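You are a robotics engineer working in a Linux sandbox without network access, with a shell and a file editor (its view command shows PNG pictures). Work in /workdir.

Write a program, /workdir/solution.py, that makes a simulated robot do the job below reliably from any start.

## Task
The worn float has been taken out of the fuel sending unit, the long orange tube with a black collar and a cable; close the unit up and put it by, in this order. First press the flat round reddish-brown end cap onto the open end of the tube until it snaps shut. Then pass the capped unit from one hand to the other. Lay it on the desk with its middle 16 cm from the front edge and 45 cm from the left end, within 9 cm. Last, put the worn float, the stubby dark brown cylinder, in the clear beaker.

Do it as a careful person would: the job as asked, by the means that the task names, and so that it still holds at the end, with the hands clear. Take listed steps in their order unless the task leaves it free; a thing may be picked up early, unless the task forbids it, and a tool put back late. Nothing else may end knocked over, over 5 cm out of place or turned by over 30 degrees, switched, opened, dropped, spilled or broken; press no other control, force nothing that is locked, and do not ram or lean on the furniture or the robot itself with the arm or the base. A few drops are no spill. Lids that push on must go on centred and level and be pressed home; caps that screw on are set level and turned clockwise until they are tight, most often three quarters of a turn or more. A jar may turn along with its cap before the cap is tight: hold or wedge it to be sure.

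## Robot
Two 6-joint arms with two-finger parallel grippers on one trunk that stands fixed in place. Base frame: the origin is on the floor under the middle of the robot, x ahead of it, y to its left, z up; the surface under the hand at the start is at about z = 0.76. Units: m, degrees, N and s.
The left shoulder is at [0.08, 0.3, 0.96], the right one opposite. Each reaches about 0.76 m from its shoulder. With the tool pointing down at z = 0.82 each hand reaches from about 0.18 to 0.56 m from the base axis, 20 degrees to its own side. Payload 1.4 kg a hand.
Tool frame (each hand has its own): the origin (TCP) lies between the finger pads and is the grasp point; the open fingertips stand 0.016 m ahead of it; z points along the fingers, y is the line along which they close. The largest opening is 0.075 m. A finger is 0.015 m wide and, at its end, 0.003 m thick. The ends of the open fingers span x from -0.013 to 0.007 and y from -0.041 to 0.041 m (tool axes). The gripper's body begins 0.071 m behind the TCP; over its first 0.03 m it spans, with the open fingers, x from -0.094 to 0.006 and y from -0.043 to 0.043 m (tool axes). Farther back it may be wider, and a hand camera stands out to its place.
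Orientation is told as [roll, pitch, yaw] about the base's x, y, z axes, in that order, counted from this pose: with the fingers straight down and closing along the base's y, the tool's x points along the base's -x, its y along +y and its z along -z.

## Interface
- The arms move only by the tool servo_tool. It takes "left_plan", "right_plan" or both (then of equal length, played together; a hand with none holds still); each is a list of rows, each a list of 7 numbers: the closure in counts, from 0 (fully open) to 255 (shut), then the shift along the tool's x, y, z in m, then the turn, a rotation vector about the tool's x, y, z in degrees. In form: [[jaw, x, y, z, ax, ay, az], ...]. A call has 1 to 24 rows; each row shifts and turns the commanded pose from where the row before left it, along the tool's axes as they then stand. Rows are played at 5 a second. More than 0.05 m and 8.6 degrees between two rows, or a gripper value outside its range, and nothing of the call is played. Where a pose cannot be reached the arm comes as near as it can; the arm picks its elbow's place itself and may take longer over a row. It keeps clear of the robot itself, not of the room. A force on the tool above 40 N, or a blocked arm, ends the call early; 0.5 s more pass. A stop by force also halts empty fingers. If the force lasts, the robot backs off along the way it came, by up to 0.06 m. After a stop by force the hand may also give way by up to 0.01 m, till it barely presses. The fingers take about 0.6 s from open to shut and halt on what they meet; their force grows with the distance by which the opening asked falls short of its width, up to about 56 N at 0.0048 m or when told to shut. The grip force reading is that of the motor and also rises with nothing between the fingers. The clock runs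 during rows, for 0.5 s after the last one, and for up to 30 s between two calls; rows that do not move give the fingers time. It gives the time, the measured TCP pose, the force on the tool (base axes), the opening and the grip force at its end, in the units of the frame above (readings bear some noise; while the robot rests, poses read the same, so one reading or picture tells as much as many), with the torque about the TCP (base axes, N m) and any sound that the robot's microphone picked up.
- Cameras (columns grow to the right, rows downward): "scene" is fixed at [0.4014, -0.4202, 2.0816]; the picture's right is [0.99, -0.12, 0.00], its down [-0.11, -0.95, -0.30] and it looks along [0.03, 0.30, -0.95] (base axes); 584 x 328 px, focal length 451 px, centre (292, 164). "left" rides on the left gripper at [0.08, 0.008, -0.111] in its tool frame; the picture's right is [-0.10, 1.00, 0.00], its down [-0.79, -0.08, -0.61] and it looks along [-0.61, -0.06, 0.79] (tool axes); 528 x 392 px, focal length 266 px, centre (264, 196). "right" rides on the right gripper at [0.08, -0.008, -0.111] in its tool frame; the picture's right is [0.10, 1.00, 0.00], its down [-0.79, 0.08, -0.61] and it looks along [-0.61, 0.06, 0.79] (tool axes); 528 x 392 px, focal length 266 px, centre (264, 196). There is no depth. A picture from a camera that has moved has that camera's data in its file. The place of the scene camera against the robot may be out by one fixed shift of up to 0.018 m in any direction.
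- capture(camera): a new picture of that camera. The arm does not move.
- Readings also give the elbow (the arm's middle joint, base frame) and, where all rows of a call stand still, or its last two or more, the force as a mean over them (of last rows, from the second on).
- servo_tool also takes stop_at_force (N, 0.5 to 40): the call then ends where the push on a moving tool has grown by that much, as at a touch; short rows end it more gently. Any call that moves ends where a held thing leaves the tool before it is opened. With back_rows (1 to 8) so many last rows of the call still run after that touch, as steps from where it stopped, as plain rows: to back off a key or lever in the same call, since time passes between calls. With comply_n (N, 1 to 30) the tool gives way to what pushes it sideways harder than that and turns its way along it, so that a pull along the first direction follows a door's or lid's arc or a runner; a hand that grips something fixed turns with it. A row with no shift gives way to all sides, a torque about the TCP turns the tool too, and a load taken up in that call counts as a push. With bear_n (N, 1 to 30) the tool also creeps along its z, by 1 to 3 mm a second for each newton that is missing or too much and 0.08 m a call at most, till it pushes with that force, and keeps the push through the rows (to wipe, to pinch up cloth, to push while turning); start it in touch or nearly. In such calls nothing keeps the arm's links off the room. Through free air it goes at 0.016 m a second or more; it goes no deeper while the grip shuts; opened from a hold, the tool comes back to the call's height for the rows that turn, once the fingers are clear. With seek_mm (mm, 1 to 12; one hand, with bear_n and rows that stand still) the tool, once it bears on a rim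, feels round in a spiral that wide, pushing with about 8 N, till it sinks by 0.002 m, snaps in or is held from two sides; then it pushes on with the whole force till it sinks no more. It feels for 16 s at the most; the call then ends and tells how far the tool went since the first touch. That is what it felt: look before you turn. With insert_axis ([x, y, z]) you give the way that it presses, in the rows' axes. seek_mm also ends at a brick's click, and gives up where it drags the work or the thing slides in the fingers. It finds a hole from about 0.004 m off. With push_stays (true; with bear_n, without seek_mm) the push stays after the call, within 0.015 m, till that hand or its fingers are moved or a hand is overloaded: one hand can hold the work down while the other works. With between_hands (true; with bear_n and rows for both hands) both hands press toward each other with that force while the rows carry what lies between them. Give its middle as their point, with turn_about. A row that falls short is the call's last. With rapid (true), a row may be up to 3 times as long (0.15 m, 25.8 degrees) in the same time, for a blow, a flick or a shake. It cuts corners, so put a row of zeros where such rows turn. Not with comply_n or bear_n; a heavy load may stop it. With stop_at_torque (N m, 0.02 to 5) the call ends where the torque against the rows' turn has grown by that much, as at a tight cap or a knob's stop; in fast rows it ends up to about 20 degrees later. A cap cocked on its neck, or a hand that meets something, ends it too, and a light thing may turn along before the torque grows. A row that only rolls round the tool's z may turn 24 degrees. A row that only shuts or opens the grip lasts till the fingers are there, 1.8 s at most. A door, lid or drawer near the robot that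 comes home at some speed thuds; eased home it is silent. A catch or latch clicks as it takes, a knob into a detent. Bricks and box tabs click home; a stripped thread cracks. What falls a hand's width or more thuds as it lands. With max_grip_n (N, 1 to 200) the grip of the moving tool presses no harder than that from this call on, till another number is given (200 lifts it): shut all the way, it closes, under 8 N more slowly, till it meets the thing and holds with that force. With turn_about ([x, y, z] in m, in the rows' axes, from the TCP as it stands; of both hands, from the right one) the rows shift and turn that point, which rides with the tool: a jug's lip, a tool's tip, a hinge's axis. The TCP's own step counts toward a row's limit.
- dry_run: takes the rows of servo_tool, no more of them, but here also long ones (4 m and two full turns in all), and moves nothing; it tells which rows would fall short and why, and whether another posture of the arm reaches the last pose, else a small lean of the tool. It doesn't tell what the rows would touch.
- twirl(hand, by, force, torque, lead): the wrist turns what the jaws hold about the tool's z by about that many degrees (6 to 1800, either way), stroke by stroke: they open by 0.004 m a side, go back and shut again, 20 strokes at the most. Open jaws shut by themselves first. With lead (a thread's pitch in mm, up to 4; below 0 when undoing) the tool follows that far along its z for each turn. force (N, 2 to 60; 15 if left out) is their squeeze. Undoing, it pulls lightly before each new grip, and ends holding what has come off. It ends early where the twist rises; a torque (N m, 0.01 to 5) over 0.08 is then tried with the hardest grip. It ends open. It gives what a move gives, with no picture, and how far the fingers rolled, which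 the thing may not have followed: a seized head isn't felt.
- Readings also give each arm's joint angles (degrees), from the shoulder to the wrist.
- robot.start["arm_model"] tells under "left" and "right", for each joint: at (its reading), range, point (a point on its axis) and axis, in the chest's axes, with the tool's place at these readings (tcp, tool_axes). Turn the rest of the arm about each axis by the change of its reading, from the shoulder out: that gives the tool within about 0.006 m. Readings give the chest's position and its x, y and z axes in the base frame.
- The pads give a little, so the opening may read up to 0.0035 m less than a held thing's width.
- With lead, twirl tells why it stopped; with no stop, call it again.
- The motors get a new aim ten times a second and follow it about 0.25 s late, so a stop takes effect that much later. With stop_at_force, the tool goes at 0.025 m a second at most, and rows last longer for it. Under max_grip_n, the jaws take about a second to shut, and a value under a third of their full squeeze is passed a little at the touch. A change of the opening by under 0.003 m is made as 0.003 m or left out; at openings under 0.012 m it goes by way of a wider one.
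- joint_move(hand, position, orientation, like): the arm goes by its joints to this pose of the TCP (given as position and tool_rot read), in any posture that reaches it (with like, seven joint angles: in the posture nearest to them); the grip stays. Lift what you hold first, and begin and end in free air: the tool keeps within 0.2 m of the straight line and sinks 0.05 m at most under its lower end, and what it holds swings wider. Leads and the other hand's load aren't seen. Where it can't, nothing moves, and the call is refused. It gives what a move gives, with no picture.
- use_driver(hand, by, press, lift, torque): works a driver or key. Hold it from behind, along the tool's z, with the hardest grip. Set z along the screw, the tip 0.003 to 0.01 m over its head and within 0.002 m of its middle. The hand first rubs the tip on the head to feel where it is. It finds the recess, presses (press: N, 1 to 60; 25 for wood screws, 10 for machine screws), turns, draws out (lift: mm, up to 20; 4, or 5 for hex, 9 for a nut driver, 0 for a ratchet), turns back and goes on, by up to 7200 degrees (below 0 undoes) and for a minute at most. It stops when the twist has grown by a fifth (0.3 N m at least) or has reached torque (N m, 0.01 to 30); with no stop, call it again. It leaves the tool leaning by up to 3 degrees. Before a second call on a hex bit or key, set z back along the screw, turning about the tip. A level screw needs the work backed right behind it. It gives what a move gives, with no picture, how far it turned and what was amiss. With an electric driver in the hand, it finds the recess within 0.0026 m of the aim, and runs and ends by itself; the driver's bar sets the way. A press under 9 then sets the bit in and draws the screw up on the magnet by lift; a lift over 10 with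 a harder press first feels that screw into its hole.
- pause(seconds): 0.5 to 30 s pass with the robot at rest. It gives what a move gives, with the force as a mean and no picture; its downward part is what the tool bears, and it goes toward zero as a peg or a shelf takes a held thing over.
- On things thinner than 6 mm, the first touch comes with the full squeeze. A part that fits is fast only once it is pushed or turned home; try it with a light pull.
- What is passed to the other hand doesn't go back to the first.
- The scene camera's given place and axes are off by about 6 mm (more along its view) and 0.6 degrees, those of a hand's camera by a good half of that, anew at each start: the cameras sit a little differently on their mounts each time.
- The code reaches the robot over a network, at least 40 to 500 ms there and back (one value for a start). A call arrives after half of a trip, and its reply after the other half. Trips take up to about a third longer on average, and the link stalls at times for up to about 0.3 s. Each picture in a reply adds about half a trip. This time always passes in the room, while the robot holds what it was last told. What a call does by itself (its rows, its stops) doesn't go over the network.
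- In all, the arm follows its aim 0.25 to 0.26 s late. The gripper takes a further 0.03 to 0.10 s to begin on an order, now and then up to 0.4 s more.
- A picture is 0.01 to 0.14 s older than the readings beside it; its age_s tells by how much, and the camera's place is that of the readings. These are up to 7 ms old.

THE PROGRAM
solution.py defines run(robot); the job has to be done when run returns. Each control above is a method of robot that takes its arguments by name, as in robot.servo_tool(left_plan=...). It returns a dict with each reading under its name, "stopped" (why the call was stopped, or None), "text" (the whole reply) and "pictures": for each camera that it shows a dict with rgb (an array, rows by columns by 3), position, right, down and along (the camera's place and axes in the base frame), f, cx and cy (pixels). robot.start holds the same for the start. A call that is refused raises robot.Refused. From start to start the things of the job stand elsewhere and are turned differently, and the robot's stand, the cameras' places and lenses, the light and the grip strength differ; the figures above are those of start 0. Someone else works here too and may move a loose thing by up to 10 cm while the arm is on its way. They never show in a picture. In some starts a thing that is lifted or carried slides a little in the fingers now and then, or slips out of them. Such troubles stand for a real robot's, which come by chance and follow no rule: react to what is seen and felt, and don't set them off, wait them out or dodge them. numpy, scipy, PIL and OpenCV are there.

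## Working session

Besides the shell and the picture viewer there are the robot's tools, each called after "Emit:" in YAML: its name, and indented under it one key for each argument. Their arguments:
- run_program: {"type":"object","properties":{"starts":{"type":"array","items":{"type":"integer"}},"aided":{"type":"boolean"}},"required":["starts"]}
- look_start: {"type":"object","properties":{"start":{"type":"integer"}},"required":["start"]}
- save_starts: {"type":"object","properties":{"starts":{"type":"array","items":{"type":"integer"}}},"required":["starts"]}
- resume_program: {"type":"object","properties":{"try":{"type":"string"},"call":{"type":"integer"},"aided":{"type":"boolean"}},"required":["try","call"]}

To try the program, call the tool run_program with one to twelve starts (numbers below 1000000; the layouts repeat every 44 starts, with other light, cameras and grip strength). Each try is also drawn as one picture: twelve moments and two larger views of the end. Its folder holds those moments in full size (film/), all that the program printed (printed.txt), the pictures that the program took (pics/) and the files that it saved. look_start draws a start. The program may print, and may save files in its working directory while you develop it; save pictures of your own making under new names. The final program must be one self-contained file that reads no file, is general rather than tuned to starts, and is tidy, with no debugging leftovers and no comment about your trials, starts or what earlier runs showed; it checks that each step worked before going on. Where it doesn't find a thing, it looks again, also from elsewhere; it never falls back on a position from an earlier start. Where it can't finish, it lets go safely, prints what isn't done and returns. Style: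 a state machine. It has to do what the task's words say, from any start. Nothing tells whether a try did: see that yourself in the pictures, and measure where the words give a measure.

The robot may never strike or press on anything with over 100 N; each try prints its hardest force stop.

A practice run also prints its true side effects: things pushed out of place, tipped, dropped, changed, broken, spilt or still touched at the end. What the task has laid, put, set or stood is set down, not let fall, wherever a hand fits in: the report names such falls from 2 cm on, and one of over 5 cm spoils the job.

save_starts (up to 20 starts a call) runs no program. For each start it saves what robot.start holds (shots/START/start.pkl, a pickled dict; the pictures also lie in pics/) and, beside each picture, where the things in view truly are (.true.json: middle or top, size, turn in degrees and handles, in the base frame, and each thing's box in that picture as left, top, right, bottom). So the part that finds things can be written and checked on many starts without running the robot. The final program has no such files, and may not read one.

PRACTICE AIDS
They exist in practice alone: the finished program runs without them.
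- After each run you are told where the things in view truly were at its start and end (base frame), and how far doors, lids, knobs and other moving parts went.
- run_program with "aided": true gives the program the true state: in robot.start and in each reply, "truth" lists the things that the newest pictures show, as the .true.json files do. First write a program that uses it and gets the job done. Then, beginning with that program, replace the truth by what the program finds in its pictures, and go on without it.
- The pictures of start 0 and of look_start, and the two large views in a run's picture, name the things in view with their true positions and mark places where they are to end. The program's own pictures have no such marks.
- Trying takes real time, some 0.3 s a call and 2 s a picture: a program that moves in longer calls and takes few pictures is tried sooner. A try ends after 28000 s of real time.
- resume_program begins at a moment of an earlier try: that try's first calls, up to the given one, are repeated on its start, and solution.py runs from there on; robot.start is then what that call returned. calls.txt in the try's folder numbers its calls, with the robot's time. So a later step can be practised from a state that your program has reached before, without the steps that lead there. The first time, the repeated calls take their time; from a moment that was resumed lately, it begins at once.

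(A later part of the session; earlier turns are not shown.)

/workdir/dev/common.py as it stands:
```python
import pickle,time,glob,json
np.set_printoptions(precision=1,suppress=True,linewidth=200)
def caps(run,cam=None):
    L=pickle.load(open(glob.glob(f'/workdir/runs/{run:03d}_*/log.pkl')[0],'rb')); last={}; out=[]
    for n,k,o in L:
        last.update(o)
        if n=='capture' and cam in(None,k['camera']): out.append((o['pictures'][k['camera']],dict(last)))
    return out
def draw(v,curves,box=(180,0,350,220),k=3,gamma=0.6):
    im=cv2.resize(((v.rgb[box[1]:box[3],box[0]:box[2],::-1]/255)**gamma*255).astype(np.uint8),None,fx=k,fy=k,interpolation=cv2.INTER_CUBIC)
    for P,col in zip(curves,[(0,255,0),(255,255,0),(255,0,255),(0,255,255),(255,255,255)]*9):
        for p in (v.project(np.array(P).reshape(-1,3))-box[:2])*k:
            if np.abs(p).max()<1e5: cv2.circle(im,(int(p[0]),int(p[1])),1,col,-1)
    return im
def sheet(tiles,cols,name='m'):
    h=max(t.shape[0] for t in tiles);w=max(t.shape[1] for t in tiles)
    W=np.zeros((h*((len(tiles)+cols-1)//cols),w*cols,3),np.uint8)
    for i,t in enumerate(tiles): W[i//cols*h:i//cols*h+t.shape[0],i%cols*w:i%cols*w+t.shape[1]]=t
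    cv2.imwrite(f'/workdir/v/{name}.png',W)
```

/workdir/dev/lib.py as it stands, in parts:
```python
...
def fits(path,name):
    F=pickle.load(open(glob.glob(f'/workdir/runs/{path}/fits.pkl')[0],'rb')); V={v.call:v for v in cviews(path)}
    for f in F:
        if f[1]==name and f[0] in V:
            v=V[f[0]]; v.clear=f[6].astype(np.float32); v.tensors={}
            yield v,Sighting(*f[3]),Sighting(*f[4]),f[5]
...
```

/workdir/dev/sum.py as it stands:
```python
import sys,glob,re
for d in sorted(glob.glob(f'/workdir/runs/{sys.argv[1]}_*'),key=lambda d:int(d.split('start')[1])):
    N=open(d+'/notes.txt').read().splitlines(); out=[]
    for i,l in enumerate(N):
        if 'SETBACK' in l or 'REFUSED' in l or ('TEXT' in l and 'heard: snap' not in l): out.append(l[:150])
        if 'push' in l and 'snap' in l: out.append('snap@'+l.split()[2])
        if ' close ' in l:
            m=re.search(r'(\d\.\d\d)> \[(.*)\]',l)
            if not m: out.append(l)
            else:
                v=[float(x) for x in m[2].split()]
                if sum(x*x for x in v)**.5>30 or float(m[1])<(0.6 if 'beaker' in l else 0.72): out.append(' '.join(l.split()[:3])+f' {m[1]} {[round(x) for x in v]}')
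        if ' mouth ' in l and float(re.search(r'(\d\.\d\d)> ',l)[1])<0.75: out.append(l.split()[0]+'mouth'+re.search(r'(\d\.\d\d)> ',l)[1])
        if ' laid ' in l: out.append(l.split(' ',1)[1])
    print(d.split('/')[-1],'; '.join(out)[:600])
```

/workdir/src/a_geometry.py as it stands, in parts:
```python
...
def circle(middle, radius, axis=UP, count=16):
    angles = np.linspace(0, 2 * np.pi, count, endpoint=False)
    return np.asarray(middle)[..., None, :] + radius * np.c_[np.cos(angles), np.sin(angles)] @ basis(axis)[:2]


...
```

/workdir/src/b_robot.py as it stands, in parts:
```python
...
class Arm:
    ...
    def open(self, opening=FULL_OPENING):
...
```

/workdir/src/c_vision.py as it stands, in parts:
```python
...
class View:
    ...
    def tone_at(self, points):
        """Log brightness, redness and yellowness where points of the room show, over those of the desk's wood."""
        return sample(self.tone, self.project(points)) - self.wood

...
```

Emit:
run_program:
  starts: [242,249,244,253,254,255,256,257,258,259,260,261]

```text
start 242: the program ran to its end; ended at 208 s after 140 calls; force stops 0; side effects: none; picture: runs/054_start242/film.png
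truly, at the start (base frame, m): fuel sending unit middle [0.47, 0.234, 0.794], turned -160.0 degrees; desk front top [0.446, -0.272, 0.76], turned -91.0 degrees; old sender float middle [0.389, -0.039, 0.775], turned -28.0 degrees; lab beaker middle [0.5, -0.115, 0.807], turned 161.0 degrees; sender connector middle [0.372, 0.196, 0.767], turned 66.0 degrees; connector latch middle [0.354, 0.187, 0.767], turned to -0.0 degrees (shut 0.0, open 14.0); sender cable middle [0.529, 0.15, 0.782]; fuse holder cap middle [0.689, -0.249, 0.821], turned -91.0 degrees; sender end cap middle [0.451, -0.022, 0.765], turned -91.0 degrees; tester switch middle [0.69, -0.208, 0.814], turned to -10.0 degrees (shut -10.0, open 10.0); fuse dish middle [0.705, -0.342, 0.77], turned -91.0 degrees; smoked five amp fuse middle [0.705, -0.365, 0.767], turned -91.0 degrees; fuel gauge tester middle [0.718, -0.198, 0.795], turned -91.0 degrees; test probe middle [0.615, -0.014, 0.768], turned 107.0 degrees; test probe middle [0.641, -0.023, 0.768], turned 102.0 degrees; tester battery middle [0.762, -0.153, 0.796], turned -91.0 degrees
truly, at the end (base frame, m): fuel sending unit middle [0.463, 0.085, 0.794], turned -178.0 degrees; old sender float middle [0.503, -0.116, 0.779], turned -41.0 degrees; lab beaker middle [0.501, -0.115, 0.807], turned 163.0 degrees; sender end cap middle [0.275, 0.143, 0.779], turned -104.0 degrees
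truly, parts that move: connector latch turns from 0 (shut) to 14 (open) degrees: -0 at the start, -0 to -0 on the way, -0 at the end; tester switch turns from -10 (shut) to 10 (open) degrees: -10 at the start, -10 to -10 on the way, -10 at the end; multimeter dial turns from 0 (shut) to 135 (open) degrees: 0 at the start, 0 to 0 on the way, 0 at the end; fuel gauge needle turns from 0 (shut) to 100 (open) degrees: -0 at the start, -0 to -0 on the way, -0 at the end; caliper slider slides from 0 (shut) to 150 (open) mm: 0 at the start, 0 to 0 on the way, 0 at the end

start 249: the program ran to its end; ended at 225 s after 142 calls; force stops 0; side effects: none; picture: runs/054_start249/film.png
truly, at the start (base frame, m): fuel sending unit middle [0.471, 0.135, 0.794], turned -164.0 degrees; desk front top [0.419, -0.369, 0.76], turned -94.0 degrees; old sender float middle [0.355, -0.21, 0.775], turned 58.0 degrees; lab beaker middle [0.521, -0.382, 0.807], turned -171.0 degrees; sender end cap middle [0.438, -0.12, 0.765], turned -94.0 degrees; sender connector middle [0.37, 0.103, 0.767], turned 62.0 degrees; connector latch middle [0.353, 0.095, 0.767], turned to -0.0 degrees (shut 0.0, open 14.0); tester switch middle [0.665, -0.319, 0.814], turned to -10.0 degrees (shut -10.0, open 10.0); fuse holder cap middle [0.662, -0.359, 0.821], turned -94.0 degrees; sender cable middle [0.525, 0.048, 0.782]; test probe middle [0.602, -0.12, 0.768], turned 103.0 degrees; fuel gauge tester middle [0.694, -0.31, 0.795], turned -94.0 degrees; test probe middle [0.627, -0.131, 0.768], turned 99.0 degrees; fuse dish middle [0.673, -0.454, 0.77], turned -94.0 degrees; smoked five amp fuse middle [0.671, -0.476, 0.767], turned -94.0 degrees; tester battery middle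 [0.74, -0.268, 0.796], turned -94.0 degrees
truly, at the end (base frame, m): fuel sending unit middle [0.496, -0.013, 0.795], turned 119.0 degrees; desk front top [0.419, -0.369, 0.76], turned -94.0 degrees; old sender float middle [0.51, -0.382, 0.779], turned 21.0 degrees; lab beaker middle [0.521, -0.382, 0.807], turned -171.0 degrees
truly, parts that move: connector latch turns from 0 (shut) to 14 (open) degrees: -0 at the start, -0 to -0 on the way, -0 at the end; tester switch turns from -10 (shut) to 10 (open) degrees: -10 at the start, -10 to -10 on the way, -10 at the end; multimeter dial turns from 0 (shut) to 135 (open) degrees: 0 at the start, 0 to 0 on the way, 0 at the end; keyboard tray slides from 0 (shut) to 280 (open) mm: 0 at the start, 0 to 0 on the way, 0 at the end; monitor power key slides from 0 (shut) to 1 (open) mm: -0 at the start, -0 to -0 on the way, -0 at the end

start 244: the program ran to its end; ended at 205 s after 145 calls; force stops 0; side effects: none; picture: runs/054_start244/film.png
truly, at the start (base frame, m): fuel sending unit middle [0.428, 0.252, 0.794], turned -153.0 degrees; desk front top [0.473, -0.253, 0.76], turned -83.0 degrees; old sender float middle [0.346, -0.107, 0.775], turned -62.0 degrees; lab beaker middle [0.533, -0.252, 0.807], turned 42.0 degrees; sender connector middle [0.335, 0.201, 0.767], turned 73.0 degrees; connector latch middle [0.32, 0.19, 0.767], turned to -0.0 degrees (shut 0.0, open 14.0); sender cable middle [0.498, 0.177, 0.782]; sender end cap middle [0.444, -0.005, 0.765], turned -83.0 degrees; fuse holder cap middle [0.71, -0.197, 0.821], turned -83.0 degrees; test probe middle [0.605, 0.026, 0.768], turned 114.0 degrees; one amp fuse middle [0.736, -0.262, 0.767], turned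 -88.0 degrees; fuse dish middle [0.739, -0.288, 0.77], turned -83.0 degrees; fuel gauge tester middle [0.732, -0.142, 0.795], turned -83.0 degrees; test probe middle [0.632, 0.02, 0.768], turned 110.0 degrees; black lead plug middle [0.696, 0.077, 0.797], turned -63.0 degrees; red lead plug middle [0.718, 0.047, 0.797], turned -63.0 degrees
truly, at the end (base frame, m): fuel sending unit middle [0.472, 0.097, 0.795], turned 126.0 degrees; desk front top [0.473, -0.253, 0.76], turned -83.0 degrees; old sender float middle [0.529, -0.252, 0.779], turned -91.0 degrees; lab beaker middle [0.533, -0.252, 0.807], turned 42.0 degrees
truly, parts that move: connector latch turns from 0 (shut) to 14 (open) degrees: -0 at the start, -0 to -0 on the way, -0 at the end; multimeter dial turns from 0 (shut) to 135 (open) degrees: 0 at the start, 0 to 0 on the way, 0 at the end; tester switch turns from -10 (shut) to 10 (open) degrees: -10 at the start, -10 to -10 on the way, -10 at the end; caliper slider slides from 0 (shut) to 150 (open) mm: 0 at the start, 0 to 0 on the way, 0 at the end; caliper lock screw turns from 0 (shut) to 180 (open) degrees: 0 at the start, 0 to 0 on the way, 0 at the end; fuel gauge needle turns from 0 (shut) to 100 (open) degrees: -0 at the start, -0 to -0 on the way, -0 at the end; monitor power key slides from 0 (shut) to 1 (open) mm: -0 at the start, -0 to -0 on the way, -0 at the end; keyboard tray slides from 0 (shut) to 280 (open) mm: 0 at the start, 0 to 0 on the way, 0 at the end

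start 253: the program ran to its end; ended at 179 s after 135 calls; force stops 0; side effects: none; picture: runs/054_start253/film.png
truly, at the start (base frame, m): fuel sending unit middle [0.437, 0.212, 0.794], turned -164.0 degrees; desk front top [0.385, -0.292, 0.76], turned -94.0 degrees; old sender float middle [0.29, -0.078, 0.775], turned -63.0 degrees; lab beaker middle [0.422, -0.253, 0.807], turned -155.0 degrees; sender connector middle [0.336, 0.18, 0.767], turned 63.0 degrees; connector latch middle [0.319, 0.172, 0.767], turned to -0.0 degrees (shut 0.0, open 14.0); sender cable middle [0.491, 0.125, 0.782]; fuse holder cap middle [0.628, -0.283, 0.821], turned -94.0 degrees; tester switch middle [0.631, -0.242, 0.814], turned to -10.0 degrees (shut -10.0, open 10.0); one amp fuse middle [0.641, -0.352, 0.767], turned -99.0 degrees; five amp fuse middle [0.639, -0.376, 0.767], turned -89.0 degrees; fuse dish middle [0.639, -0.377, 0.77], turned -94.0 degrees; one amp fuse middle [0.644, -0.364, 0.767], turned -94.0 degrees; fuel gauge tester middle [0.661, -0.233, 0.795], turned -94.0 degrees; fifteen amp fuse middle [0.643, -0.388, 0.767], turned -99.0 degrees; sender end cap middle [0.404, -0.043, 0.765], turned -94.0 degrees
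truly, at the end (base frame, m): fuel sending unit middle [0.444, 0.044, 0.795], turned -159.0 degrees; desk front top [0.385, -0.292, 0.76], turned -94.0 degrees; old sender float middle [0.409, -0.261, 0.779], turned -100.0 degrees; lab beaker middle [0.422, -0.253, 0.807], turned -155.0 degrees
truly, parts that move: connector latch turns from 0 (shut) to 14 (open) degrees: -0 at the start, -0 to -0 on the way, -0 at the end; tester switch turns from -10 (shut) to 10 (open) degrees: -10 at the start, -10 to -10 on the way, -10 at the end; fuel gauge needle turns from 0 (shut) to 100 (open) degrees: -0 at the start, -0 to -0 on the way, -0 at the end; multimeter dial turns from 0 (shut) to 135 (open) degrees: 0 at the start, 0 to 0 on the way, 0 at the end; keyboard tray slides from 0 (shut) to 280 (open) mm: 0 at the start, 0 to 0 on the way, 0 at the end

start 254: the program ran to its end; ended at 225 s after 133 calls; force stops 0; side effects: none; picture: runs/054_start254/film.png
truly, at the start (base frame, m): fuel sending unit middle [0.466, 0.186, 0.794], turned -166.0 degrees; desk front top [0.396, -0.317, 0.76], turned -96.0 degrees; old sender float middle [0.369, -0.07, 0.775], turned -10.0 degrees; lab beaker middle [0.457, -0.308, 0.807], turned 30.0 degrees; sender connector middle [0.365, 0.157, 0.767], turned 60.0 degrees; connector latch middle [0.347, 0.15, 0.767], turned to -0.0 degrees (shut 0.0, open 14.0); fuse holder cap middle [0.64, -0.316, 0.821], turned -96.0 degrees; tester switch middle [0.645, -0.275, 0.814], turned to -10.0 degrees (shut -10.0, open 10.0); sender cable middle [0.518, 0.096, 0.782]; sender end cap middle [0.424, -0.068, 0.765], turned -96.0 degrees; fuel gauge tester middle [0.674, -0.267, 0.795], turned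 -96.0 degrees; one amp fuse middle [0.65, -0.385, 0.767], turned -101.0 degrees; fuse dish middle [0.648, -0.41, 0.77], turned -96.0 degrees; test probe middle [0.588, -0.075, 0.768], turned 101.0 degrees; test probe middle [0.613, -0.086, 0.768], turned 97.0 degrees; tester battery middle [0.721, -0.227, 0.796], turned -96.0 degrees
truly, at the end (base frame, m): fuel sending unit middle [0.471, 0.043, 0.795], turned 119.0 degrees; desk front top [0.396, -0.317, 0.76], turned -96.0 degrees; old sender float middle [0.459, -0.308, 0.78], turned -25.0 degrees; lab beaker middle [0.457, -0.308, 0.807], turned 30.0 degrees
truly, parts that move: connector latch turns from 0 (shut) to 14 (open) degrees: -0 at the start, -0 to -0 on the way, -0 at the end; tester switch turns from -10 (shut) to 10 (open) degrees: -10 at the start, -10 to -10 on the way, -10 at the end; multimeter dial turns from 0 (shut) to 135 (open) degrees: 0 at the start, 0 to 0 on the way, 0 at the end; monitor power key slides from 0 (shut) to 1 (open) mm: -0 at the start, -0 to -0 on the way, -0 at the end; caliper slider slides from 0 (shut) to 150 (open) mm: 0 at the start, 0 to 0 on the way, 0 at the end

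start 255: the program ran to its end; ended at 178 s after 133 calls; force stops 0; side effects: none; picture: runs/054_start255/film.png
truly, at the start (base frame, m): fuel sending unit middle [0.468, 0.192, 0.794], turned -160.0 degrees; desk front top [0.452, -0.315, 0.76], turned -90.0 degrees; old sender float middle [0.367, -0.138, 0.775], turned -137.0 degrees; lab beaker middle [0.42, -0.232, 0.807], turned 28.0 degrees; sender connector middle [0.37, 0.153, 0.767], turned 67.0 degrees; connector latch middle [0.353, 0.143, 0.767], turned to -0.0 degrees (shut 0.0, open 14.0); sender cable middle [0.529, 0.108, 0.782]; sender end cap middle [0.453, -0.065, 0.765], turned -90.0 degrees; fuse holder cap middle [0.694, -0.288, 0.821], turned -90.0 degrees; tester switch middle [0.694, -0.248, 0.814], turned to -10.0 degrees (shut -10.0, open 10.0); fuel gauge tester middle [0.723, -0.236, 0.795], turned -90.0 degrees; fuse dish middle [0.712, -0.381, 0.77], turned -90.0 degrees; test probe middle [0.617, -0.054, 0.768], turned 108.0 degrees; test probe middle [0.643, -0.063, 0.768], turned 103.0 degrees; tester battery middle [0.766, -0.192, 0.796], turned -90.0 degrees; red lead plug middle [0.732, -0.046, 0.797], turned -70.0 degrees
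truly, at the end (base frame, m): fuel sending unit middle [0.467, 0.029, 0.794], turned -172.0 degrees; desk front top [0.452, -0.315, 0.76], turned -90.0 degrees; old sender float middle [0.425, -0.236, 0.78], turned -67.0 degrees; lab beaker middle [0.42, -0.232, 0.807], turned 28.0 degrees
truly, parts that move: connector latch turns from 0 (shut) to 14 (open) degrees: -0 at the start, -0 to -0 on the way, -0 at the end; tester switch turns from -10 (shut) to 10 (open) degrees: -10 at the start, -10 to -10 on the way, -10 at the end; multimeter dial turns from 0 (shut) to 135 (open) degrees: 0 at the start, 0 to 0 on the way, 0 at the end; caliper slider slides from 0 (shut) to 150 (open) mm: 0 at the start, 0 to 0 on the way, 0 at the end; keyboard tray slides from 0 (shut) to 280 (open) mm: 0 at the start, 0 to 0 on the way, 0 at the end

start 256: the program ran to its end; ended at 202 s after 136 calls; force stops 0; side effects: none; picture: runs/054_start256/film.png
truly, at the start (base frame, m): fuel sending unit middle [0.43, 0.219, 0.794], turned -156.0 degrees; desk front top [0.443, -0.288, 0.76], turned -87.0 degrees; old sender float middle [0.333, -0.167, 0.775], turned -75.0 degrees; lab beaker middle [0.558, -0.271, 0.807], turned -97.0 degrees; sender connector middle [0.334, 0.174, 0.767], turned 70.0 degrees; connector latch middle [0.318, 0.163, 0.767], turned to -0.0 degrees (shut 0.0, open 14.0); sender cable middle [0.495, 0.139, 0.782]; sender end cap middle [0.43, -0.039, 0.765], turned -87.0 degrees; fuse dish middle [0.706, -0.339, 0.77], turned -87.0 degrees; fuel gauge tester middle [0.709, -0.194, 0.795], turned -87.0 degrees; test probe middle [0.593, -0.018, 0.768], turned 111.0 degrees; test probe middle [0.619, -0.025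, 0.768], turned 107.0 degrees; tester battery middle [0.749, -0.147, 0.796], turned -87.0 degrees; black lead plug middle [0.687, 0.027, 0.797], turned -67.0 degrees; red lead plug middle [0.707, -0.003, 0.797], turned -67.0 degrees; multimeter dial middle [0.74, 0.034, 0.801], turned to 0.0 degrees (shut 0.0, open 135.0)
truly, at the end (base frame, m): fuel sending unit middle [0.446, 0.076, 0.794], turned -167.0 degrees; desk front top [0.443, -0.288, 0.76], turned -87.0 degrees; lab beaker middle [0.558, -0.271, 0.807], turned -97.0 degrees
truly, parts that move: connector latch turns from 0 (shut) to 14 (open) degrees: -0 at the start, -0 to -0 on the way, -0 at the end; multimeter dial turns from 0 (shut) to 135 (open) degrees: 0 at the start, 0 to 0 on the way, 0 at the end; fuel gauge needle turns from 0 (shut) to 100 (open) degrees: -0 at the start, -0 to -0 on the way, -0 at the end; tester switch turns from -10 (shut) to 10 (open) degrees: -10 at the start, -10 to -10 on the way, -10 at the end; caliper slider slides from 0 (shut) to 150 (open) mm: 0 at the start, 0 to 0 on the way, 0 at the end; keyboard tray slides from 0 (shut) to 280 (open) mm: 0 at the start, 0 to 0 on the way, 0 at the end

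start 257: the program ran to its end; ended at 209 s after 140 calls; force stops 0; side effects: none; picture: runs/054_start257/film.png
truly, at the start (base frame, m): fuel sending unit middle [0.509, 0.133, 0.794], turned -165.0 degrees; desk front top [0.443, -0.37, 0.76], turned -96.0 degrees; old sender float middle [0.355, -0.227, 0.775], turned -10.0 degrees; lab beaker middle [0.523, -0.283, 0.807], turned -148.0 degrees; sender end cap middle [0.469, -0.121, 0.765], turned -96.0 degrees; sender connector middle [0.407, 0.104, 0.767], turned 61.0 degrees; connector latch middle [0.39, 0.096, 0.767], turned to -0.0 degrees (shut 0.0, open 14.0); tester switch middle [0.691, -0.326, 0.814], turned to -10.0 degrees (shut -10.0, open 10.0); fuse holder cap middle [0.687, -0.366, 0.821], turned -96.0 degrees; test probe middle [0.633, -0.126, 0.768], turned 102.0 degrees; sender cable middle [0.561, 0.045, 0.782]; fuel gauge tester middle [0.721, -0.317, 0.795], turned -96.0 degrees; test probe middle [0.658, -0.137, 0.768], turned 98.0 degrees; fuse dish middle [0.696, -0.461, 0.77], turned -96.0 degrees; smoked five amp fuse middle [0.693, -0.483, 0.767], turned -96.0 degrees; tester battery middle [0.768, -0.277, 0.796], turned -96.0 degrees
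truly, at the end (base frame, m): fuel sending unit middle [0.529, -0.028, 0.795], turned 115.0 degrees; desk front top [0.443, -0.37, 0.76], turned -96.0 degrees; old sender float middle [0.517, -0.279, 0.779], turned -10.0 degrees; lab beaker middle [0.523, -0.283, 0.807], turned -148.0 degrees
truly, parts that move: connector latch turns from 0 (shut) to 14 (open) degrees: -0 at the start, -0 to -0 on the way, -0 at the end; tester switch turns from -10 (shut) to 10 (open) degrees: -10 at the start, -10 to -10 on the way, -10 at the end; multimeter dial turns from 0 (shut) to 135 (open) degrees: 0 at the start, 0 to 0 on the way, 0 at the end; fuel gauge needle turns from 0 (shut) to 100 (open) degrees: -0 at the start, -0 to -0 on the way, -0 at the end; keyboard tray slides from 0 (shut) to 280 (open) mm: 0 at the start, 0 to 0 on the way, 0 at the end

start 258: the program ran to its end; ended at 187 s after 145 calls; force stops 0; side effects: none; picture: runs/054_start258/film.png
truly, at the start (base frame, m): fuel sending unit middle [0.49, 0.23, 0.794], turned -153.0 degrees; desk front top [0.532, -0.275, 0.76], turned -84.0 degrees; old sender float middle [0.525, -0.096, 0.775], turned 176.0 degrees; lab beaker middle [0.507, -0.2, 0.807], turned 17.0 degrees; sender connector middle [0.397, 0.18, 0.767], turned 73.0 degrees; connector latch middle [0.381, 0.169, 0.767], turned to -0.0 degrees (shut 0.0, open 14.0); sender cable middle [0.559, 0.154, 0.782]; sender end cap middle [0.504, -0.027, 0.765], turned -84.0 degrees; keyboard tray middle [0.607, -0.146, 0.648], slid to 0.0 (shut 0.0, open 0.28); fuse holder cap middle [0.769, -0.22, 0.821], turned -84.0 degrees; tester switch middle [0.765, -0.18, 0.814], turned to -10.0 degrees (shut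 -10.0, open 10.0); test probe middle [0.666, 0.003, 0.768], turned 114.0 degrees; fuse dish middle [0.798, -0.311, 0.77], turned -84.0 degrees; fuel gauge tester middle [0.792, -0.166, 0.795], turned -84.0 degrees; test probe middle [0.692, -0.003, 0.768], turned 110.0 degrees; black lead plug middle [0.757, 0.054, 0.797], turned -64.0 degrees
truly, at the end (base frame, m): fuel sending unit middle [0.523, 0.089, 0.795], turned -175.0 degrees; desk front top [0.532, -0.275, 0.76], turned -84.0 degrees; old sender float middle [0.516, -0.207, 0.78], turned -44.0 degrees; lab beaker middle [0.506, -0.2, 0.807], turned 17.0 degrees
truly, parts that move: connector latch turns from 0 (shut) to 14 (open) degrees: -0 at the start, -0 to -0 on the way, -0 at the end; keyboard tray slides from 0 (shut) to 280 (open) mm: 0 at the start, 0 to 0 on the way, 0 at the end; tester switch turns from -10 (shut) to 10 (open) degrees: -10 at the start, -10 to -10 on the way, -10 at the end; multimeter dial turns from 0 (shut) to 135 (open) degrees: 0 at the start, 0 to 0 on the way, 0 at the end

start 259: the program ran to its end; ended at 1044 s after 615 calls; force stops 0; side effects: none; picture: runs/054_start259/film.png
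truly, at the start (base frame, m): fuel sending unit middle [0.48, 0.184, 0.794], turned -166.0 degrees; desk front top [0.408, -0.318, 0.76], turned -97.0 degrees; old sender float middle [0.315, -0.107, 0.775], turned -4.0 degrees; lab beaker middle [0.431, -0.145, 0.807], turned 176.0 degrees; sender connector middle [0.378, 0.156, 0.767], turned 60.0 degrees; connector latch middle [0.36, 0.148, 0.767], turned to -0.0 degrees (shut 0.0, open 14.0); sender end cap middle [0.437, -0.07, 0.765], turned -97.0 degrees; sender cable middle [0.531, 0.095, 0.782]; tester switch middle [0.656, -0.278, 0.814], turned to -10.0 degrees (shut -10.0, open 10.0); fuel gauge tester middle [0.686, -0.27, 0.795], turned -97.0 degrees; one amp fuse middle [0.662, -0.387, 0.767], turned -102.0 degrees; fuse dish middle [0.659, -0.412, 0.77], turned -97.0 degrees; smoked five amp fuse middle [0.656, -0.435, 0.767], turned -97.0 degrees; test probe middle [0.601, -0.077, 0.768], turned 101.0 degrees; test probe middle [0.625, -0.088, 0.768], turned 97.0 degrees; tester battery middle [0.733, -0.23, 0.796], turned -97.0 degrees
truly, at the end (base frame, m): fuel sending unit middle [0.479, 0.073, 0.792], turned 92.0 degrees; desk front top [0.408, -0.318, 0.76], turned -97.0 degrees; old sender float middle [0.432, -0.146, 0.779], turned -18.0 degrees; lab beaker middle [0.431, -0.145, 0.807], turned 176.0 degrees
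truly, parts that move: connector latch turns from 0 (shut) to 14 (open) degrees: -0 at the start, -0 to -0 on the way, -0 at the end; tester switch turns from -10 (shut) to 10 (open) degrees: -10 at the start, -10 to -10 on the way, -10 at the end; multimeter dial turns from 0 (shut) to 135 (open) degrees: 0 at the start, 0 to 0 on the way, 0 at the end; fuel gauge needle turns from 0 (shut) to 100 (open) degrees: -0 at the start, -0 to -0 on the way, -0 at the end; monitor power key slides from 0 (shut) to 1 (open) mm: -0 at the start, -0 to -0 on the way, -0 at the end; keyboard tray slides from 0 (shut) to 280 (open) mm: 0 at the start, 0 to 0 on the way, 0 at the end
take_cap: the cap is nowhere within the right hand's reach
take_cap: the cap is nowhere within the right hand's reach

start 260: the program ran to its end; ended at 177 s after 141 calls; force stops 0; side effects: none; picture: runs/054_start260/film.png
truly, at the start (base frame, m): fuel sending unit middle [0.489, 0.231, 0.794], turned -153.0 degrees; desk front top [0.531, -0.275, 0.76], turned -84.0 degrees; old sender float middle [0.458, -0.188, 0.775], turned 4.0 degrees; lab beaker middle [0.55, -0.214, 0.807], turned -18.0 degrees; sender connector middle [0.396, 0.18, 0.767], turned 73.0 degrees; connector latch middle [0.38, 0.169, 0.767], turned to -0.0 degrees (shut 0.0, open 14.0); sender cable middle [0.559, 0.155, 0.782]; sender end cap middle [0.504, -0.026, 0.765], turned -84.0 degrees; keyboard tray middle [0.607, -0.146, 0.648], slid to 0.0 (shut 0.0, open 0.28); test probe middle [0.665, 0.003, 0.768], turned 114.0 degrees; fuse dish middle [0.797, -0.311, 0.77], turned -84.0 degrees; fuel gauge tester middle [0.791, -0.165, 0.795], turned -84.0 degrees; test probe middle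 [0.692, -0.002, 0.768], turned 110.0 degrees; black lead plug middle [0.757, 0.054, 0.797], turned -64.0 degrees
truly, at the end (base frame, m): fuel sending unit middle [0.516, 0.068, 0.795], turned 151.0 degrees; desk front top [0.531, -0.275, 0.76], turned -84.0 degrees; old sender float middle [0.539, -0.209, 0.779], turned 86.0 degrees; lab beaker middle [0.55, -0.214, 0.807], turned -18.0 degrees
truly, parts that move: connector latch turns from 0 (shut) to 14 (open) degrees: -0 at the start, -0 to -0 on the way, -0 at the end; keyboard tray slides from 0 (shut) to 280 (open) mm: 0 at the start, 0 to 0 on the way, 0 at the end; multimeter dial turns from 0 (shut) to 135 (open) degrees: 0 at the start, 0 to 0 on the way, 0 at the end; tester switch turns from -10 (shut) to 10 (open) degrees: -10 at the start, -10 to -10 on the way, -10 at the end

start 261: the program ran to its end; ended at 231 s after 152 calls; force stops 0; side effects: none; picture: runs/054_start261/film.png
truly, at the start (base frame, m): fuel sending unit middle [0.512, 0.218, 0.794], turned -163.0 degrees; desk front top [0.464, -0.287, 0.76], turned -94.0 degrees; old sender float middle [0.387, -0.075, 0.775], turned 170.0 degrees; lab beaker middle [0.445, -0.268, 0.807], turned 60.0 degrees; sender connector middle [0.412, 0.184, 0.767], turned 63.0 degrees; connector latch middle [0.394, 0.176, 0.767], turned to -0.0 degrees (shut 0.0, open 14.0); sender cable middle [0.567, 0.131, 0.782]; sender end cap middle [0.481, -0.038, 0.765], turned -94.0 degrees; fuse holder cap middle [0.707, -0.276, 0.821], turned -94.0 degrees; fuse dish middle [0.719, -0.37, 0.77], turned -94.0 degrees; fuel gauge tester middle [0.739, -0.226, 0.795], turned -94.0 degrees; test probe middle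 [0.645, -0.037, 0.768], turned 104.0 degrees; test probe middle [0.67, -0.047, 0.768], turned 100.0 degrees; tester battery middle [0.785, -0.184, 0.796], turned -94.0 degrees
truly, at the end (base frame, m): fuel sending unit middle [0.517, 0.061, 0.795], turned -170.0 degrees; desk front top [0.464, -0.287, 0.76], turned -94.0 degrees; old sender float middle [0.449, -0.27, 0.779], turned 145.0 degrees; lab beaker middle [0.445, -0.267, 0.807], turned 60.0 degrees
truly, parts that move: connector latch turns from 0 (shut) to 14 (open) degrees: -0 at the start, -0 to -0 on the way, -0 at the end; multimeter dial turns from 0 (shut) to 135 (open) degrees: 0 at the start, 0 to 0 on the way, 0 at the end; tester switch turns from -10 (shut) to 10 (open) degrees: -10 at the start, -10 to -10 on the way, -10 at the end; fuel gauge needle turns from 0 (shut) to 100 (open) degrees: -0 at the start, -0 to -0 on the way, -0 at the end; keyboard tray slides from 0 (shut) to 280 (open) mm: 0 at the start, 0 to 0 on the way, 0 at the end
```

```bash
cd /workdir && python3 dev/sum.py 054; cut -c1-170 runs/054_start259/notes.txt | head -120
```

```text
054_start242 snap@18; laid [-21.7 13.1 36. ]; laid [-21.9 13. 36.4]
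054_start244 snap@18; laid [ 6.7 -5.5 34.9]; [107] close float None None; [113] close float None None; laid [ 6.8 -5.4 34.9]
054_start249 snap@18; laid [14.9 10.7 32.2]; laid [21.6 10.5 35.6]
054_start253 snap@18; laid [ 3.8 -8.1 31.8]; laid [ 3.5 -8.1 32. ]
054_start254 snap@18; laid [ 7. 7.2 32.9]; laid [ 6.9 7.2 33.3]
054_start255 snap@18; laid [-13.1 -6.4 29.9]; laid [-13.1 -6.4 30. ]
054_start256 [29] close unit 0.91 [29, -14, 3]; snap@18; laid [-7.9 5.5 32.2]; [105] close float 0.93 [28, -14, 4]; [118] close beaker 0.82 [36, -22, 4]; laid [-8.2 5.5 32.6]
054_start257 snap@15; laid [13.5 -5.1 35. ]; laid [13.5 -5.1 34.8]
054_start258 snap@15; laid [ 3.4 -20.2 31.1]; laid [ 3.5 -20.2 31. ]
054_start259 [12] close cap None None; [15] close cap 0.69 [2, -1, -2]; [17] close cap None None; [22] close cap None None; [25] close cap 0.69 [0, -1, 0]; [27] close cap None None; [30] close cap 0.67 [0, -9, 16]; [32] close cap None None; [39] close cap None None; [44] close cap None None; [49] close cap 0.68 [2, -3, 4]; [51] close cap None None; [54] close cap 0.67 [-4, -2, 6]; [56] close cap None None; [61] close cap None None; [64] close cap None None; [70] close cap None None; [76] close cap None None; [81] close cap None None; [86] close cap None None; [89] close cap 0.67 [0, 2, -1]; [91] close cap 
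054_start260 snap@18; laid [-3.7 -0.4 34.8]; laid [-6.6 -1.9 35.3]
054_start261 snap@15; laid [-3.8 3.8 33.6]; laid [-3.8 3.8 33.8]
[0] STATE survey
[1] mount [ 3.5 0.7 -2.3] 0.8846
[2] mount [ 5.2 1.5 -4.4] 0.8718
[7] scan unit <[550.8 171.7 797.1] [-0.977 0.208 -0.05 ] 0.62>
[7] scan cap <[428.9 -59.3 769.8] [-0. -0. -1.] 1.19>
[7] scan float <[310.5 -94.5 790. ] [-0. -0. -1.] 0.99>
[7] scan beaker <[ 418.5 -131.3 854. ] [-0. -0. -1.] 1.08>
[7] goal [0.469 0.032 0.76 ]
[7] STATE place_beaker
[7] STATE take_cap
[10] close cap <[426.8 -68.6 768.8] [-0.039 0.06 -0.997] 0.74> [-2.1 -9.2 -1. ]
[12] close cap None None
[15] close cap <[428.7 -69.3 766.9] [-0.043 0.069 -0.997] 0.69> [ 1.9 -0.7 -1.9]
[17] close cap None None
[20] close cap <[428.9 -67.3 765.2] [-0.023 -0.001 -1. ] 0.74> [ 0.2 2. -1.7]
[22] close cap None None
[25] close cap <[428.9 -67.8 765.2] [ 0.002 0.008 -1. ] 0.69> [-0.002 -0.536 0.02 ]
[27] close cap None None
[30] close cap <[428.4 -76.6 781.4] [-0.028 -0.023 -0.999] 0.67> [-0.4 -8.8 16.2]
[32] close cap None None
[37] close cap <[426.8 -72.8 778.4] [-0.019 -0. -1. ] 0.77> [ -2.1 -13.5 8.6]
[39] close cap None None
[42] close cap <[428.1 -73.5 778.1] [-0.006 0. -1. ] 0.72> [ 1.4 -0.7 -0.4]
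[44] close cap None None
[47] close cap <[429.6 -66.8 764.6] [ 0.015 -0.02 -1. ] 0.74> [ 1.5 6.7 -13.4]
[49] close cap <[431.9 -70. 768.4] [-0.02 0.016 -1. ] 0.68> [ 2.3 -3.2 3.8]
[51] close cap None None
[54] close cap <[428.2 -71.6 774.8] [ 0.046 0.001 -0.999] 0.67> [-3.7 -1.7 6.4]
[56] close cap None None
[59] close cap <[428.4 -69.8 768.2] [-0.017 0.066 -0.998] 0.73> [ 0.1 1.8 -6.7]
[61] close cap None None
[64] close cap None None
[70] close cap None None
[74] close cap <[426.6 -66.8 767.3] [-0.026 0.022 -0.999] 0.81> [-2.3 -4.3 -2.5]
[76] close cap None None
[79] close cap <[428.1 -73.2 776.7] [ 0.016 -0.062 -0.998] 0.76> [ 1.5 -6.4 9.4]
[81] close cap None None
[84] close cap <[428.4 -69.6 767.6] [-0.029 0.067 -0.997] 0.74> [ 0.3 3.6 -9.1]
[86] close cap None None
[89] close cap <[428.8 -67.8 766.2] [-0.008 -0.025 -1. ] 0.67> [ 0.4 1.8 -1.4]
[91] close cap None None
[94] close cap <[429.2 -73.1 775.2] [-0.029 0.012 -1. ] 0.72> [ 0.4 -5.3 9. ]
[96] close cap None None
[99] close cap None None
[103] close cap <[427.8 -68. 765.7] [-0.007 0.014 -1. ] 0.72> [10.1 2.6 -4.1]
[105] close cap None None
[108] close cap <[428.7 -67.6 766.4] [-0.008 -0.055 -0.998] 0.70> [0.889 0.389 0.687]
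[110] close cap None None
[113] close cap <[428.5 -69.4 767.8] [-0.024 0.049 -0.998] 0.78> [-0.1 -1.8 1.4]
[116] close cap None None
[119] close cap <[427.6 -69.3 769.3] [-0.024 0.078 -0.997] 0.76> [-1. 0.1 1.5]
[121] close cap None None
[124] close cap <[428.5 -70.6 769. ] [-0.023 0.081 -0.996] 0.69> [ 0.91 -1.297 -0.294]
[126] close cap None None
[129] close cap None None
[133] close cap <[427.6 -70.9 770. ] [-0.03 0.048 -0.998] 0.72> [8.4 2.8 0.2]
[136] close cap None None
[139] close cap <[428.2 -68.2 767.8] [-0.028 -0.005 -1. ] 0.74> [ 0.6 2.7 -2.1]
[141] close cap None None
[144] close cap <[428.5 -68.7 766.8] [-0.016 0.004 -1. ] 0.76> [ 0.333 -0.508 -0.995]
[146] close cap None None
[149] close cap <[428.7 -71.9 775.5] [ 0.021 -0.092 -0.996] 0.70> [ 0.2 -3.2 8.6]
[151] close cap None None
[154] close cap <[428.4 -69.6 768.3] [-0.044 0.065 -0.997] 0.76> [-0.3 2.3 -7.2]
[156] close cap None None
[159] close cap None None
[163] close cap <[427.9 -65.2 764.4] [-0.024 0.003 -1. ] 0.75> [-7.4 -2.6 -5.4]
[165] close cap <[432.4 -65.3 761.8] [-0.018 0.044 -0.999] 0.67> [ 4.5 -0.2 -2.6]
[167] close cap None None
[170] close cap <[430.1 -66.3 762.8] [ 0.017 0.009 -1. ] 0.73> [-2.3 -1. 1. ]
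[173] close cap None None
[176] close cap <[429. -67.1 766.7] [-0.005 0.001 -1. ] 0.80> [-1.1 -0.8 3.9]
[178] close cap None None
[181] close cap <[427.7 -69.6 768.5] [ 0.023 0.05 -0.998] 0.76> [-1.3 -2.5 1.7]
[184] close cap None None
[187] close cap <[428. -73.2 778. ] [ 0.003 -0.003 -1. ] 0.70> [ 0.3 -3.7 9.5]
[190] close cap None None
[193] close cap None None
[197] close cap None None
[199] close cap None None
[201] SETBACK the cap is nowhere within the right hand's reach
[201] STATE recover
[207] STATE take_cap
[212] close cap <[426. -69.1 770. ] [ 0.011 0.059 -0.998] 0.75> [-2.9 -9.7 0.2]
[215] close cap None None
[218] close cap <[427.6 -68.8 768. ] [-0.034 0.071 -0.997] 0.77> [ 1.7 0.2 -2. ]
[220] close cap None None
[223] close cap <[428.5 -72.7 775.4] [ 0.036 -0.007 -0.999] 0.71> [ 0.9 -3.9 7.4]
[225] close cap None None
[228] close cap <[428.1 -68.7 766.8] [-0.017 0.083 -0.996] 0.77> [-0.4 4. -8.6]
[231] close cap None None
[234] close cap <[428.5 -68.2 769.1] [ 0.074 -0.051 -0.996] 0.71> [0.4 0.5 2.4]
[236] close cap None None
[239] close cap None None
[245] close cap None None
[249] close cap <[426.5 -67. 767.5] [-0.02 0.004 -1. ] 0.85> [-2.4 -4.4 -2.3]
[252] close cap None None
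[255] close cap <[428. -67.3 766.1] [-0.02 -0.001 -1. ] 0.66> [ 1.5 -0.3 -1.4]
[258] close cap None None
[261] close cap <[428.7 -67.6 765.9] [-0.014 -0.02 -1. ] 0.68> [ 0.776 -0.291 -0.149]
[264] close cap None None
[267] close cap <[428. -69.2 769.1] [-0.028 0.061 -0.998] 0.76> [-0.7 -1.6 3.1]
[270] close cap None None
[273] close cap <[428.6 -69.2 767.1] [-0.026 0.084 -0.996] 0.80> [ 0.6 -0. -2. ]
[276] close cap None None
[279] close cap None None
[283] close cap <[427.4 -70.2 767.9] [-0.03 0.072 -0.997] 0.67> [ 9.7 0.4 -1.9]
[285] close cap None None
[288] close cap <[428.4 -70.1 767.8] [-0.032 0.095 -0.995] 0.70> [ 1.006 0.125 -0.089]
[291] close cap None None
[294] close cap <[428.9 -73.9 777.1] [-0.023 -0.006 -1. ] 0.66> [ 0.6 -3.8 9.3]
[297] close cap None None
[300] close cap <[428.4 -67.3 765.7] [-0. -0.003 -1. ] 0.70> [ -0.6 6.5 -11.4]
[303] close cap None None
[306] close cap <[428.2 -69.5 773.7] [ 0.013 -0.085 -0.996] 0.70> [-0.2 -2.1 8. ]
[309] close cap None None
[312] close cap None None
[316] close cap <[427.6 -66.8 764.4] [-0.001 -0.004 -1. ] 0.80> [ 6.8 7. -5.4]
[319] close cap None None
[322] close cap <[428.7 -69.2 766.8] [-0.033 0.049 -0.998] 0.73> [ 1.1 -2.4 2.3]
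```

View /workdir/runs/054_start259/film.png

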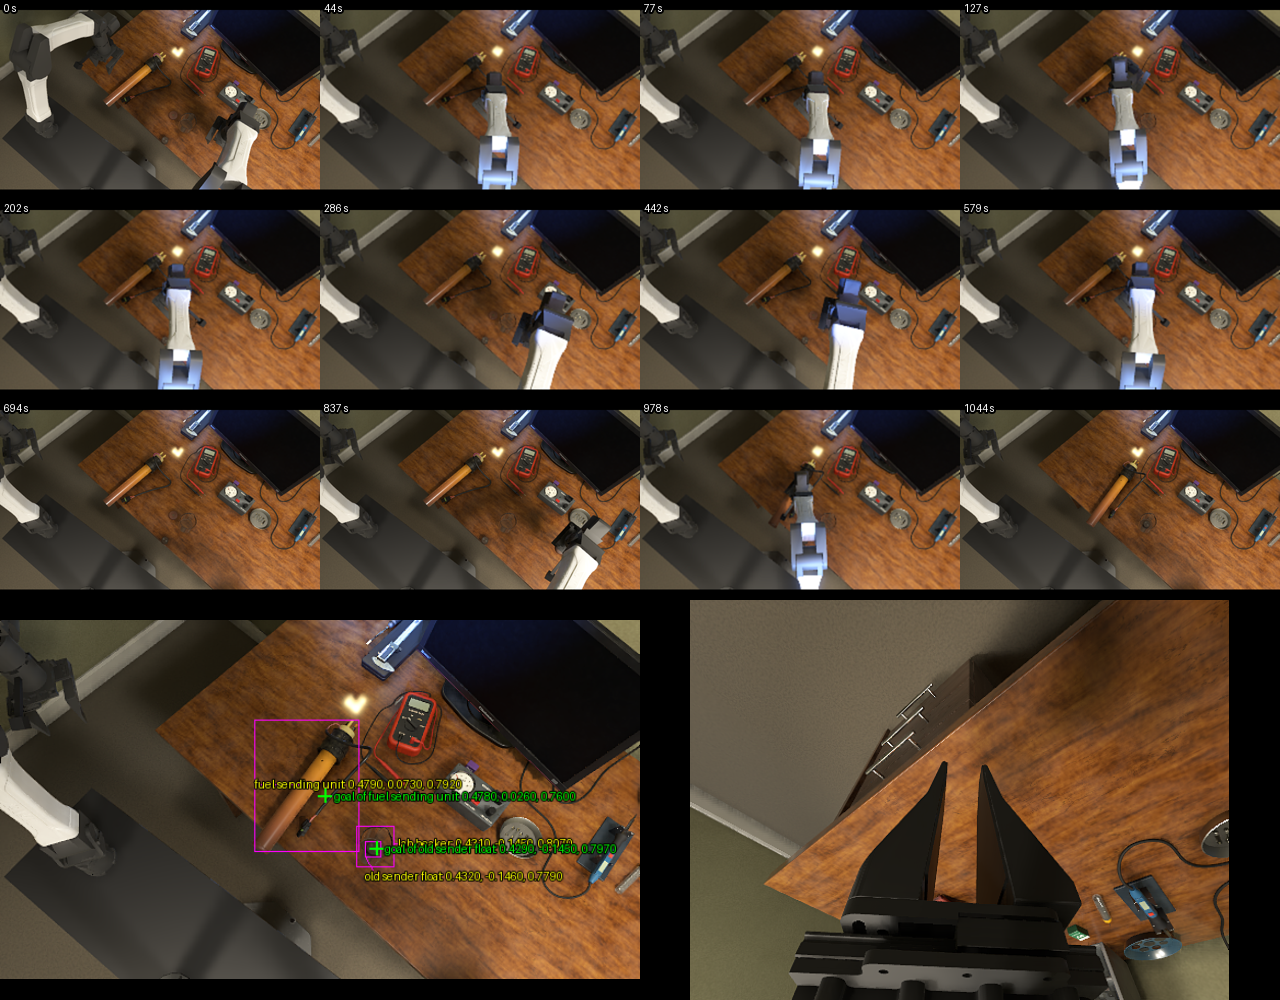

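```bash
cd /workdir && cat dev/show.py; python3 dev/show.py 4 140 0 400 260 1.3 054_start259:10,054_start259:12,054_start259:39,054_start259:51,054_start244:105,054_start244:107,054_start244:113,054_start244:118 2>&1 | tail; grep -n "float" runs/054_start244/notes.txt | cut -c1-150
```

```text
import sys,pickle,glob,cv2,numpy as np,os
# show.py cols x0 y0 x1 y1 k run:call,call ...
cols,x0,y0,x1,y1=map(int,sys.argv[1:6]); k=float(sys.argv[6]); T=[]
for spec in sys.argv[7:]:
    run,calls=spec.split(':'); d=glob.glob(f'/workdir/runs/{run}')[0]; L=pickle.load(open(d+'/log.pkl','rb'))
    F=pickle.load(open(d+'/fits.pkl','rb')) if os.path.exists(d+'/fits.pkl') else []
    for c in map(int,calls.split(',')):
        while L[c][0]!='capture': c-=1
        rgb=L[c][2]['pictures'][L[c][1]['camera']]['rgb'][y0:y1,x0:x1,::-1]/255
        im=cv2.resize((np.clip(rgb/np.percentile(rgb,97),0,1)**0.65*235).astype(np.uint8),None,fx=k,fy=k,interpolation=cv2.INTER_CUBIC if k>1 else cv2.INTER_AREA)
        for f in F:
            if f[0]==c:
                for p in (f[2][::2]-[x0,y0])*k:
                    if np.abs(p).max()<1e4: cv2.circle(im,(int(p[0]),int(p[1])),1,{'CAP':(0,255,0),'FLOAT':(0,255,255),'MOUTH':(255,255,0),'TUBE':(255,255,0)}[f[1]],-1)
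        cv2.putText(im,f'{run}:{c}',(2,12),0,0.4,(0,255,0)); T.append(im)
h=max(t.shape[0] for t in T);w=max(t.shape[1] for t in T);W=np.zeros((h*((len(T)+cols-1)//cols),w*cols,3),np.uint8)
for i,t in enumerate(T): W[i//cols*h:i//cols*h+t.shape[0],i%cols*w:i%cols*w+t.shape[1]]=t
cv2.imwrite('/workdir/v/m.png',W)
Traceback (most recent call last):
  File "/workdir/dev/show.py", line 5, in <module>
    run,calls=spec.split(':'); d=glob.glob(f'/workdir/runs/{run}')[0]; L=pickle.load(open(d+'/log.pkl','rb'))
    ^^^^^^^^^
ValueError: too many values to unpack (expected 2)
6:[9] scan float <[709.1 78.7 790. ] [-0. -0. -1.] 0.95>
16:[25] scan float <[709.1 78.7 790. ] [-0. -0. -1.] 0.93>
64:[101] scan float <[709.1 78.7 790. ] [-0. -0. -1.] 0.93>
67:[101] STATE take_float
68:[107] close float None None
69:[113] close float None None
70:[117] close float <[ 350.4 -107.7 783.1] [ 0.035 0.025 -0.999] 0.98> [ 4.5 4. -6.9]
71:[119] close float <[ 350.4 -105.2 784.1] [ 0.032 0.018 -0.999] 0.98> [-0. 2.5 1. ]
72:[121] close float <[ 350.6 -104. 785.1] [ 0.026 0.012 -1. ] 0.79> [0.285 1.201 0.95 ]
73:[127] float in right 0.0308 <[-3.6 0.1 7.3] [ 0.325 -0.009 0.946] 0.79> was <[-1.6 -0. 5.8] [ 0.335 -0.004 0.942] 0.79>
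74:[127] STATE put_float
78:[138] STATE release_float
81:[145] scan float <[387.5 30.7 790. ] [-0. -0. -1.] 0.96>
```

```bash
cd /workdir && python3 dev/show.py 4 190 0 350 160 2.2 054_start259:10,12,39,51,113,116,121,163; python3 - <<'E'
exec(open('/workdir/dev/lib.py').read())
for v,f,g,a in fits('054_start259','CAP'):
    if v.call in (10,12,17,39,49,51,113,116) and np.linalg.norm(f.face[:2]-[.428,-.068])<0.02:
        print(v.call,f.face,f.axis,round(f.support,2),np.median(v.tone_at(circle(f.face,0.65*.0202)),0),v.wood)
E
```

```text
10 [ 0.427 -0.069  0.769] [-0.039  0.06  -0.997] 0.74 [-0.051 -0.062 -0.319] [3.985 0.456 0.631]
10 [ 0.427 -0.069  0.769] [-0.038  0.058 -0.998] 0.74 [-0.051 -0.061 -0.32 ] [3.985 0.456 0.631]
10 [ 0.425 -0.081  0.728] [-0.002  0.023 -1.   ] 0.48 [ 0.139 -0.092 -0.284] [3.985 0.456 0.631]
12 [ 0.434 -0.082  0.783] [ 0.027  0.035 -0.999] 0.46 [ 0.026 -0.067 -0.225] [4.043 0.436 0.563]
12 [ 0.434 -0.083  0.784] [ 0.008  0.012 -1.   ] 0.42 [ 0.025 -0.067 -0.225] [4.043 0.436 0.563]
17 [ 0.433 -0.085  0.793] [ 0.01   0.064 -0.998] 0.43 [ 0.025 -0.047 -0.202] [4.019 0.434 0.556]
17 [ 0.433 -0.085  0.792] [ 0.01   0.068 -0.998] 0.42 [ 0.032 -0.049 -0.2  ] [4.019 0.434 0.556]
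39 [ 0.436 -0.081  0.776] [ 0.023 -0.035 -0.999] 0.38 [ 0.017 -0.077 -0.237] [4.02  0.44  0.577]
49 [ 0.432 -0.07   0.768] [-0.02   0.016 -1.   ] 0.68 [-0.069 -0.027 -0.235] [3.957 0.44  0.581]
49 [ 0.432 -0.071  0.77 ] [-0.02   0.017 -1.   ] 0.66 [-0.066 -0.025 -0.239] [3.957 0.44  0.581]
51 [ 0.435 -0.075  0.758] [ 0.059  0.005 -0.998] 0.48 [-0.081 -0.014 -0.194] [4.005 0.434 0.56 ]
113 [ 0.429 -0.069  0.768] [-0.026  0.054 -0.998] 0.75 [ 0.005 -0.053 -0.309] [4.077 0.452 0.617]
113 [ 0.429 -0.069  0.768] [-0.024  0.049 -0.998] 0.78 [ 0.006 -0.053 -0.309] [4.077 0.452 0.617]
116 [ 0.433 -0.073  0.77 ] [-0.006  0.063 -0.998] 0.61 [ 0.024 -0.056 -0.223] [4.061 0.434 0.561]
116 [ 0.433 -0.071  0.768] [ 0.     0.089 -0.996] 0.55 [ 0.012 -0.056 -0.225] [4.061 0.434 0.561]
```

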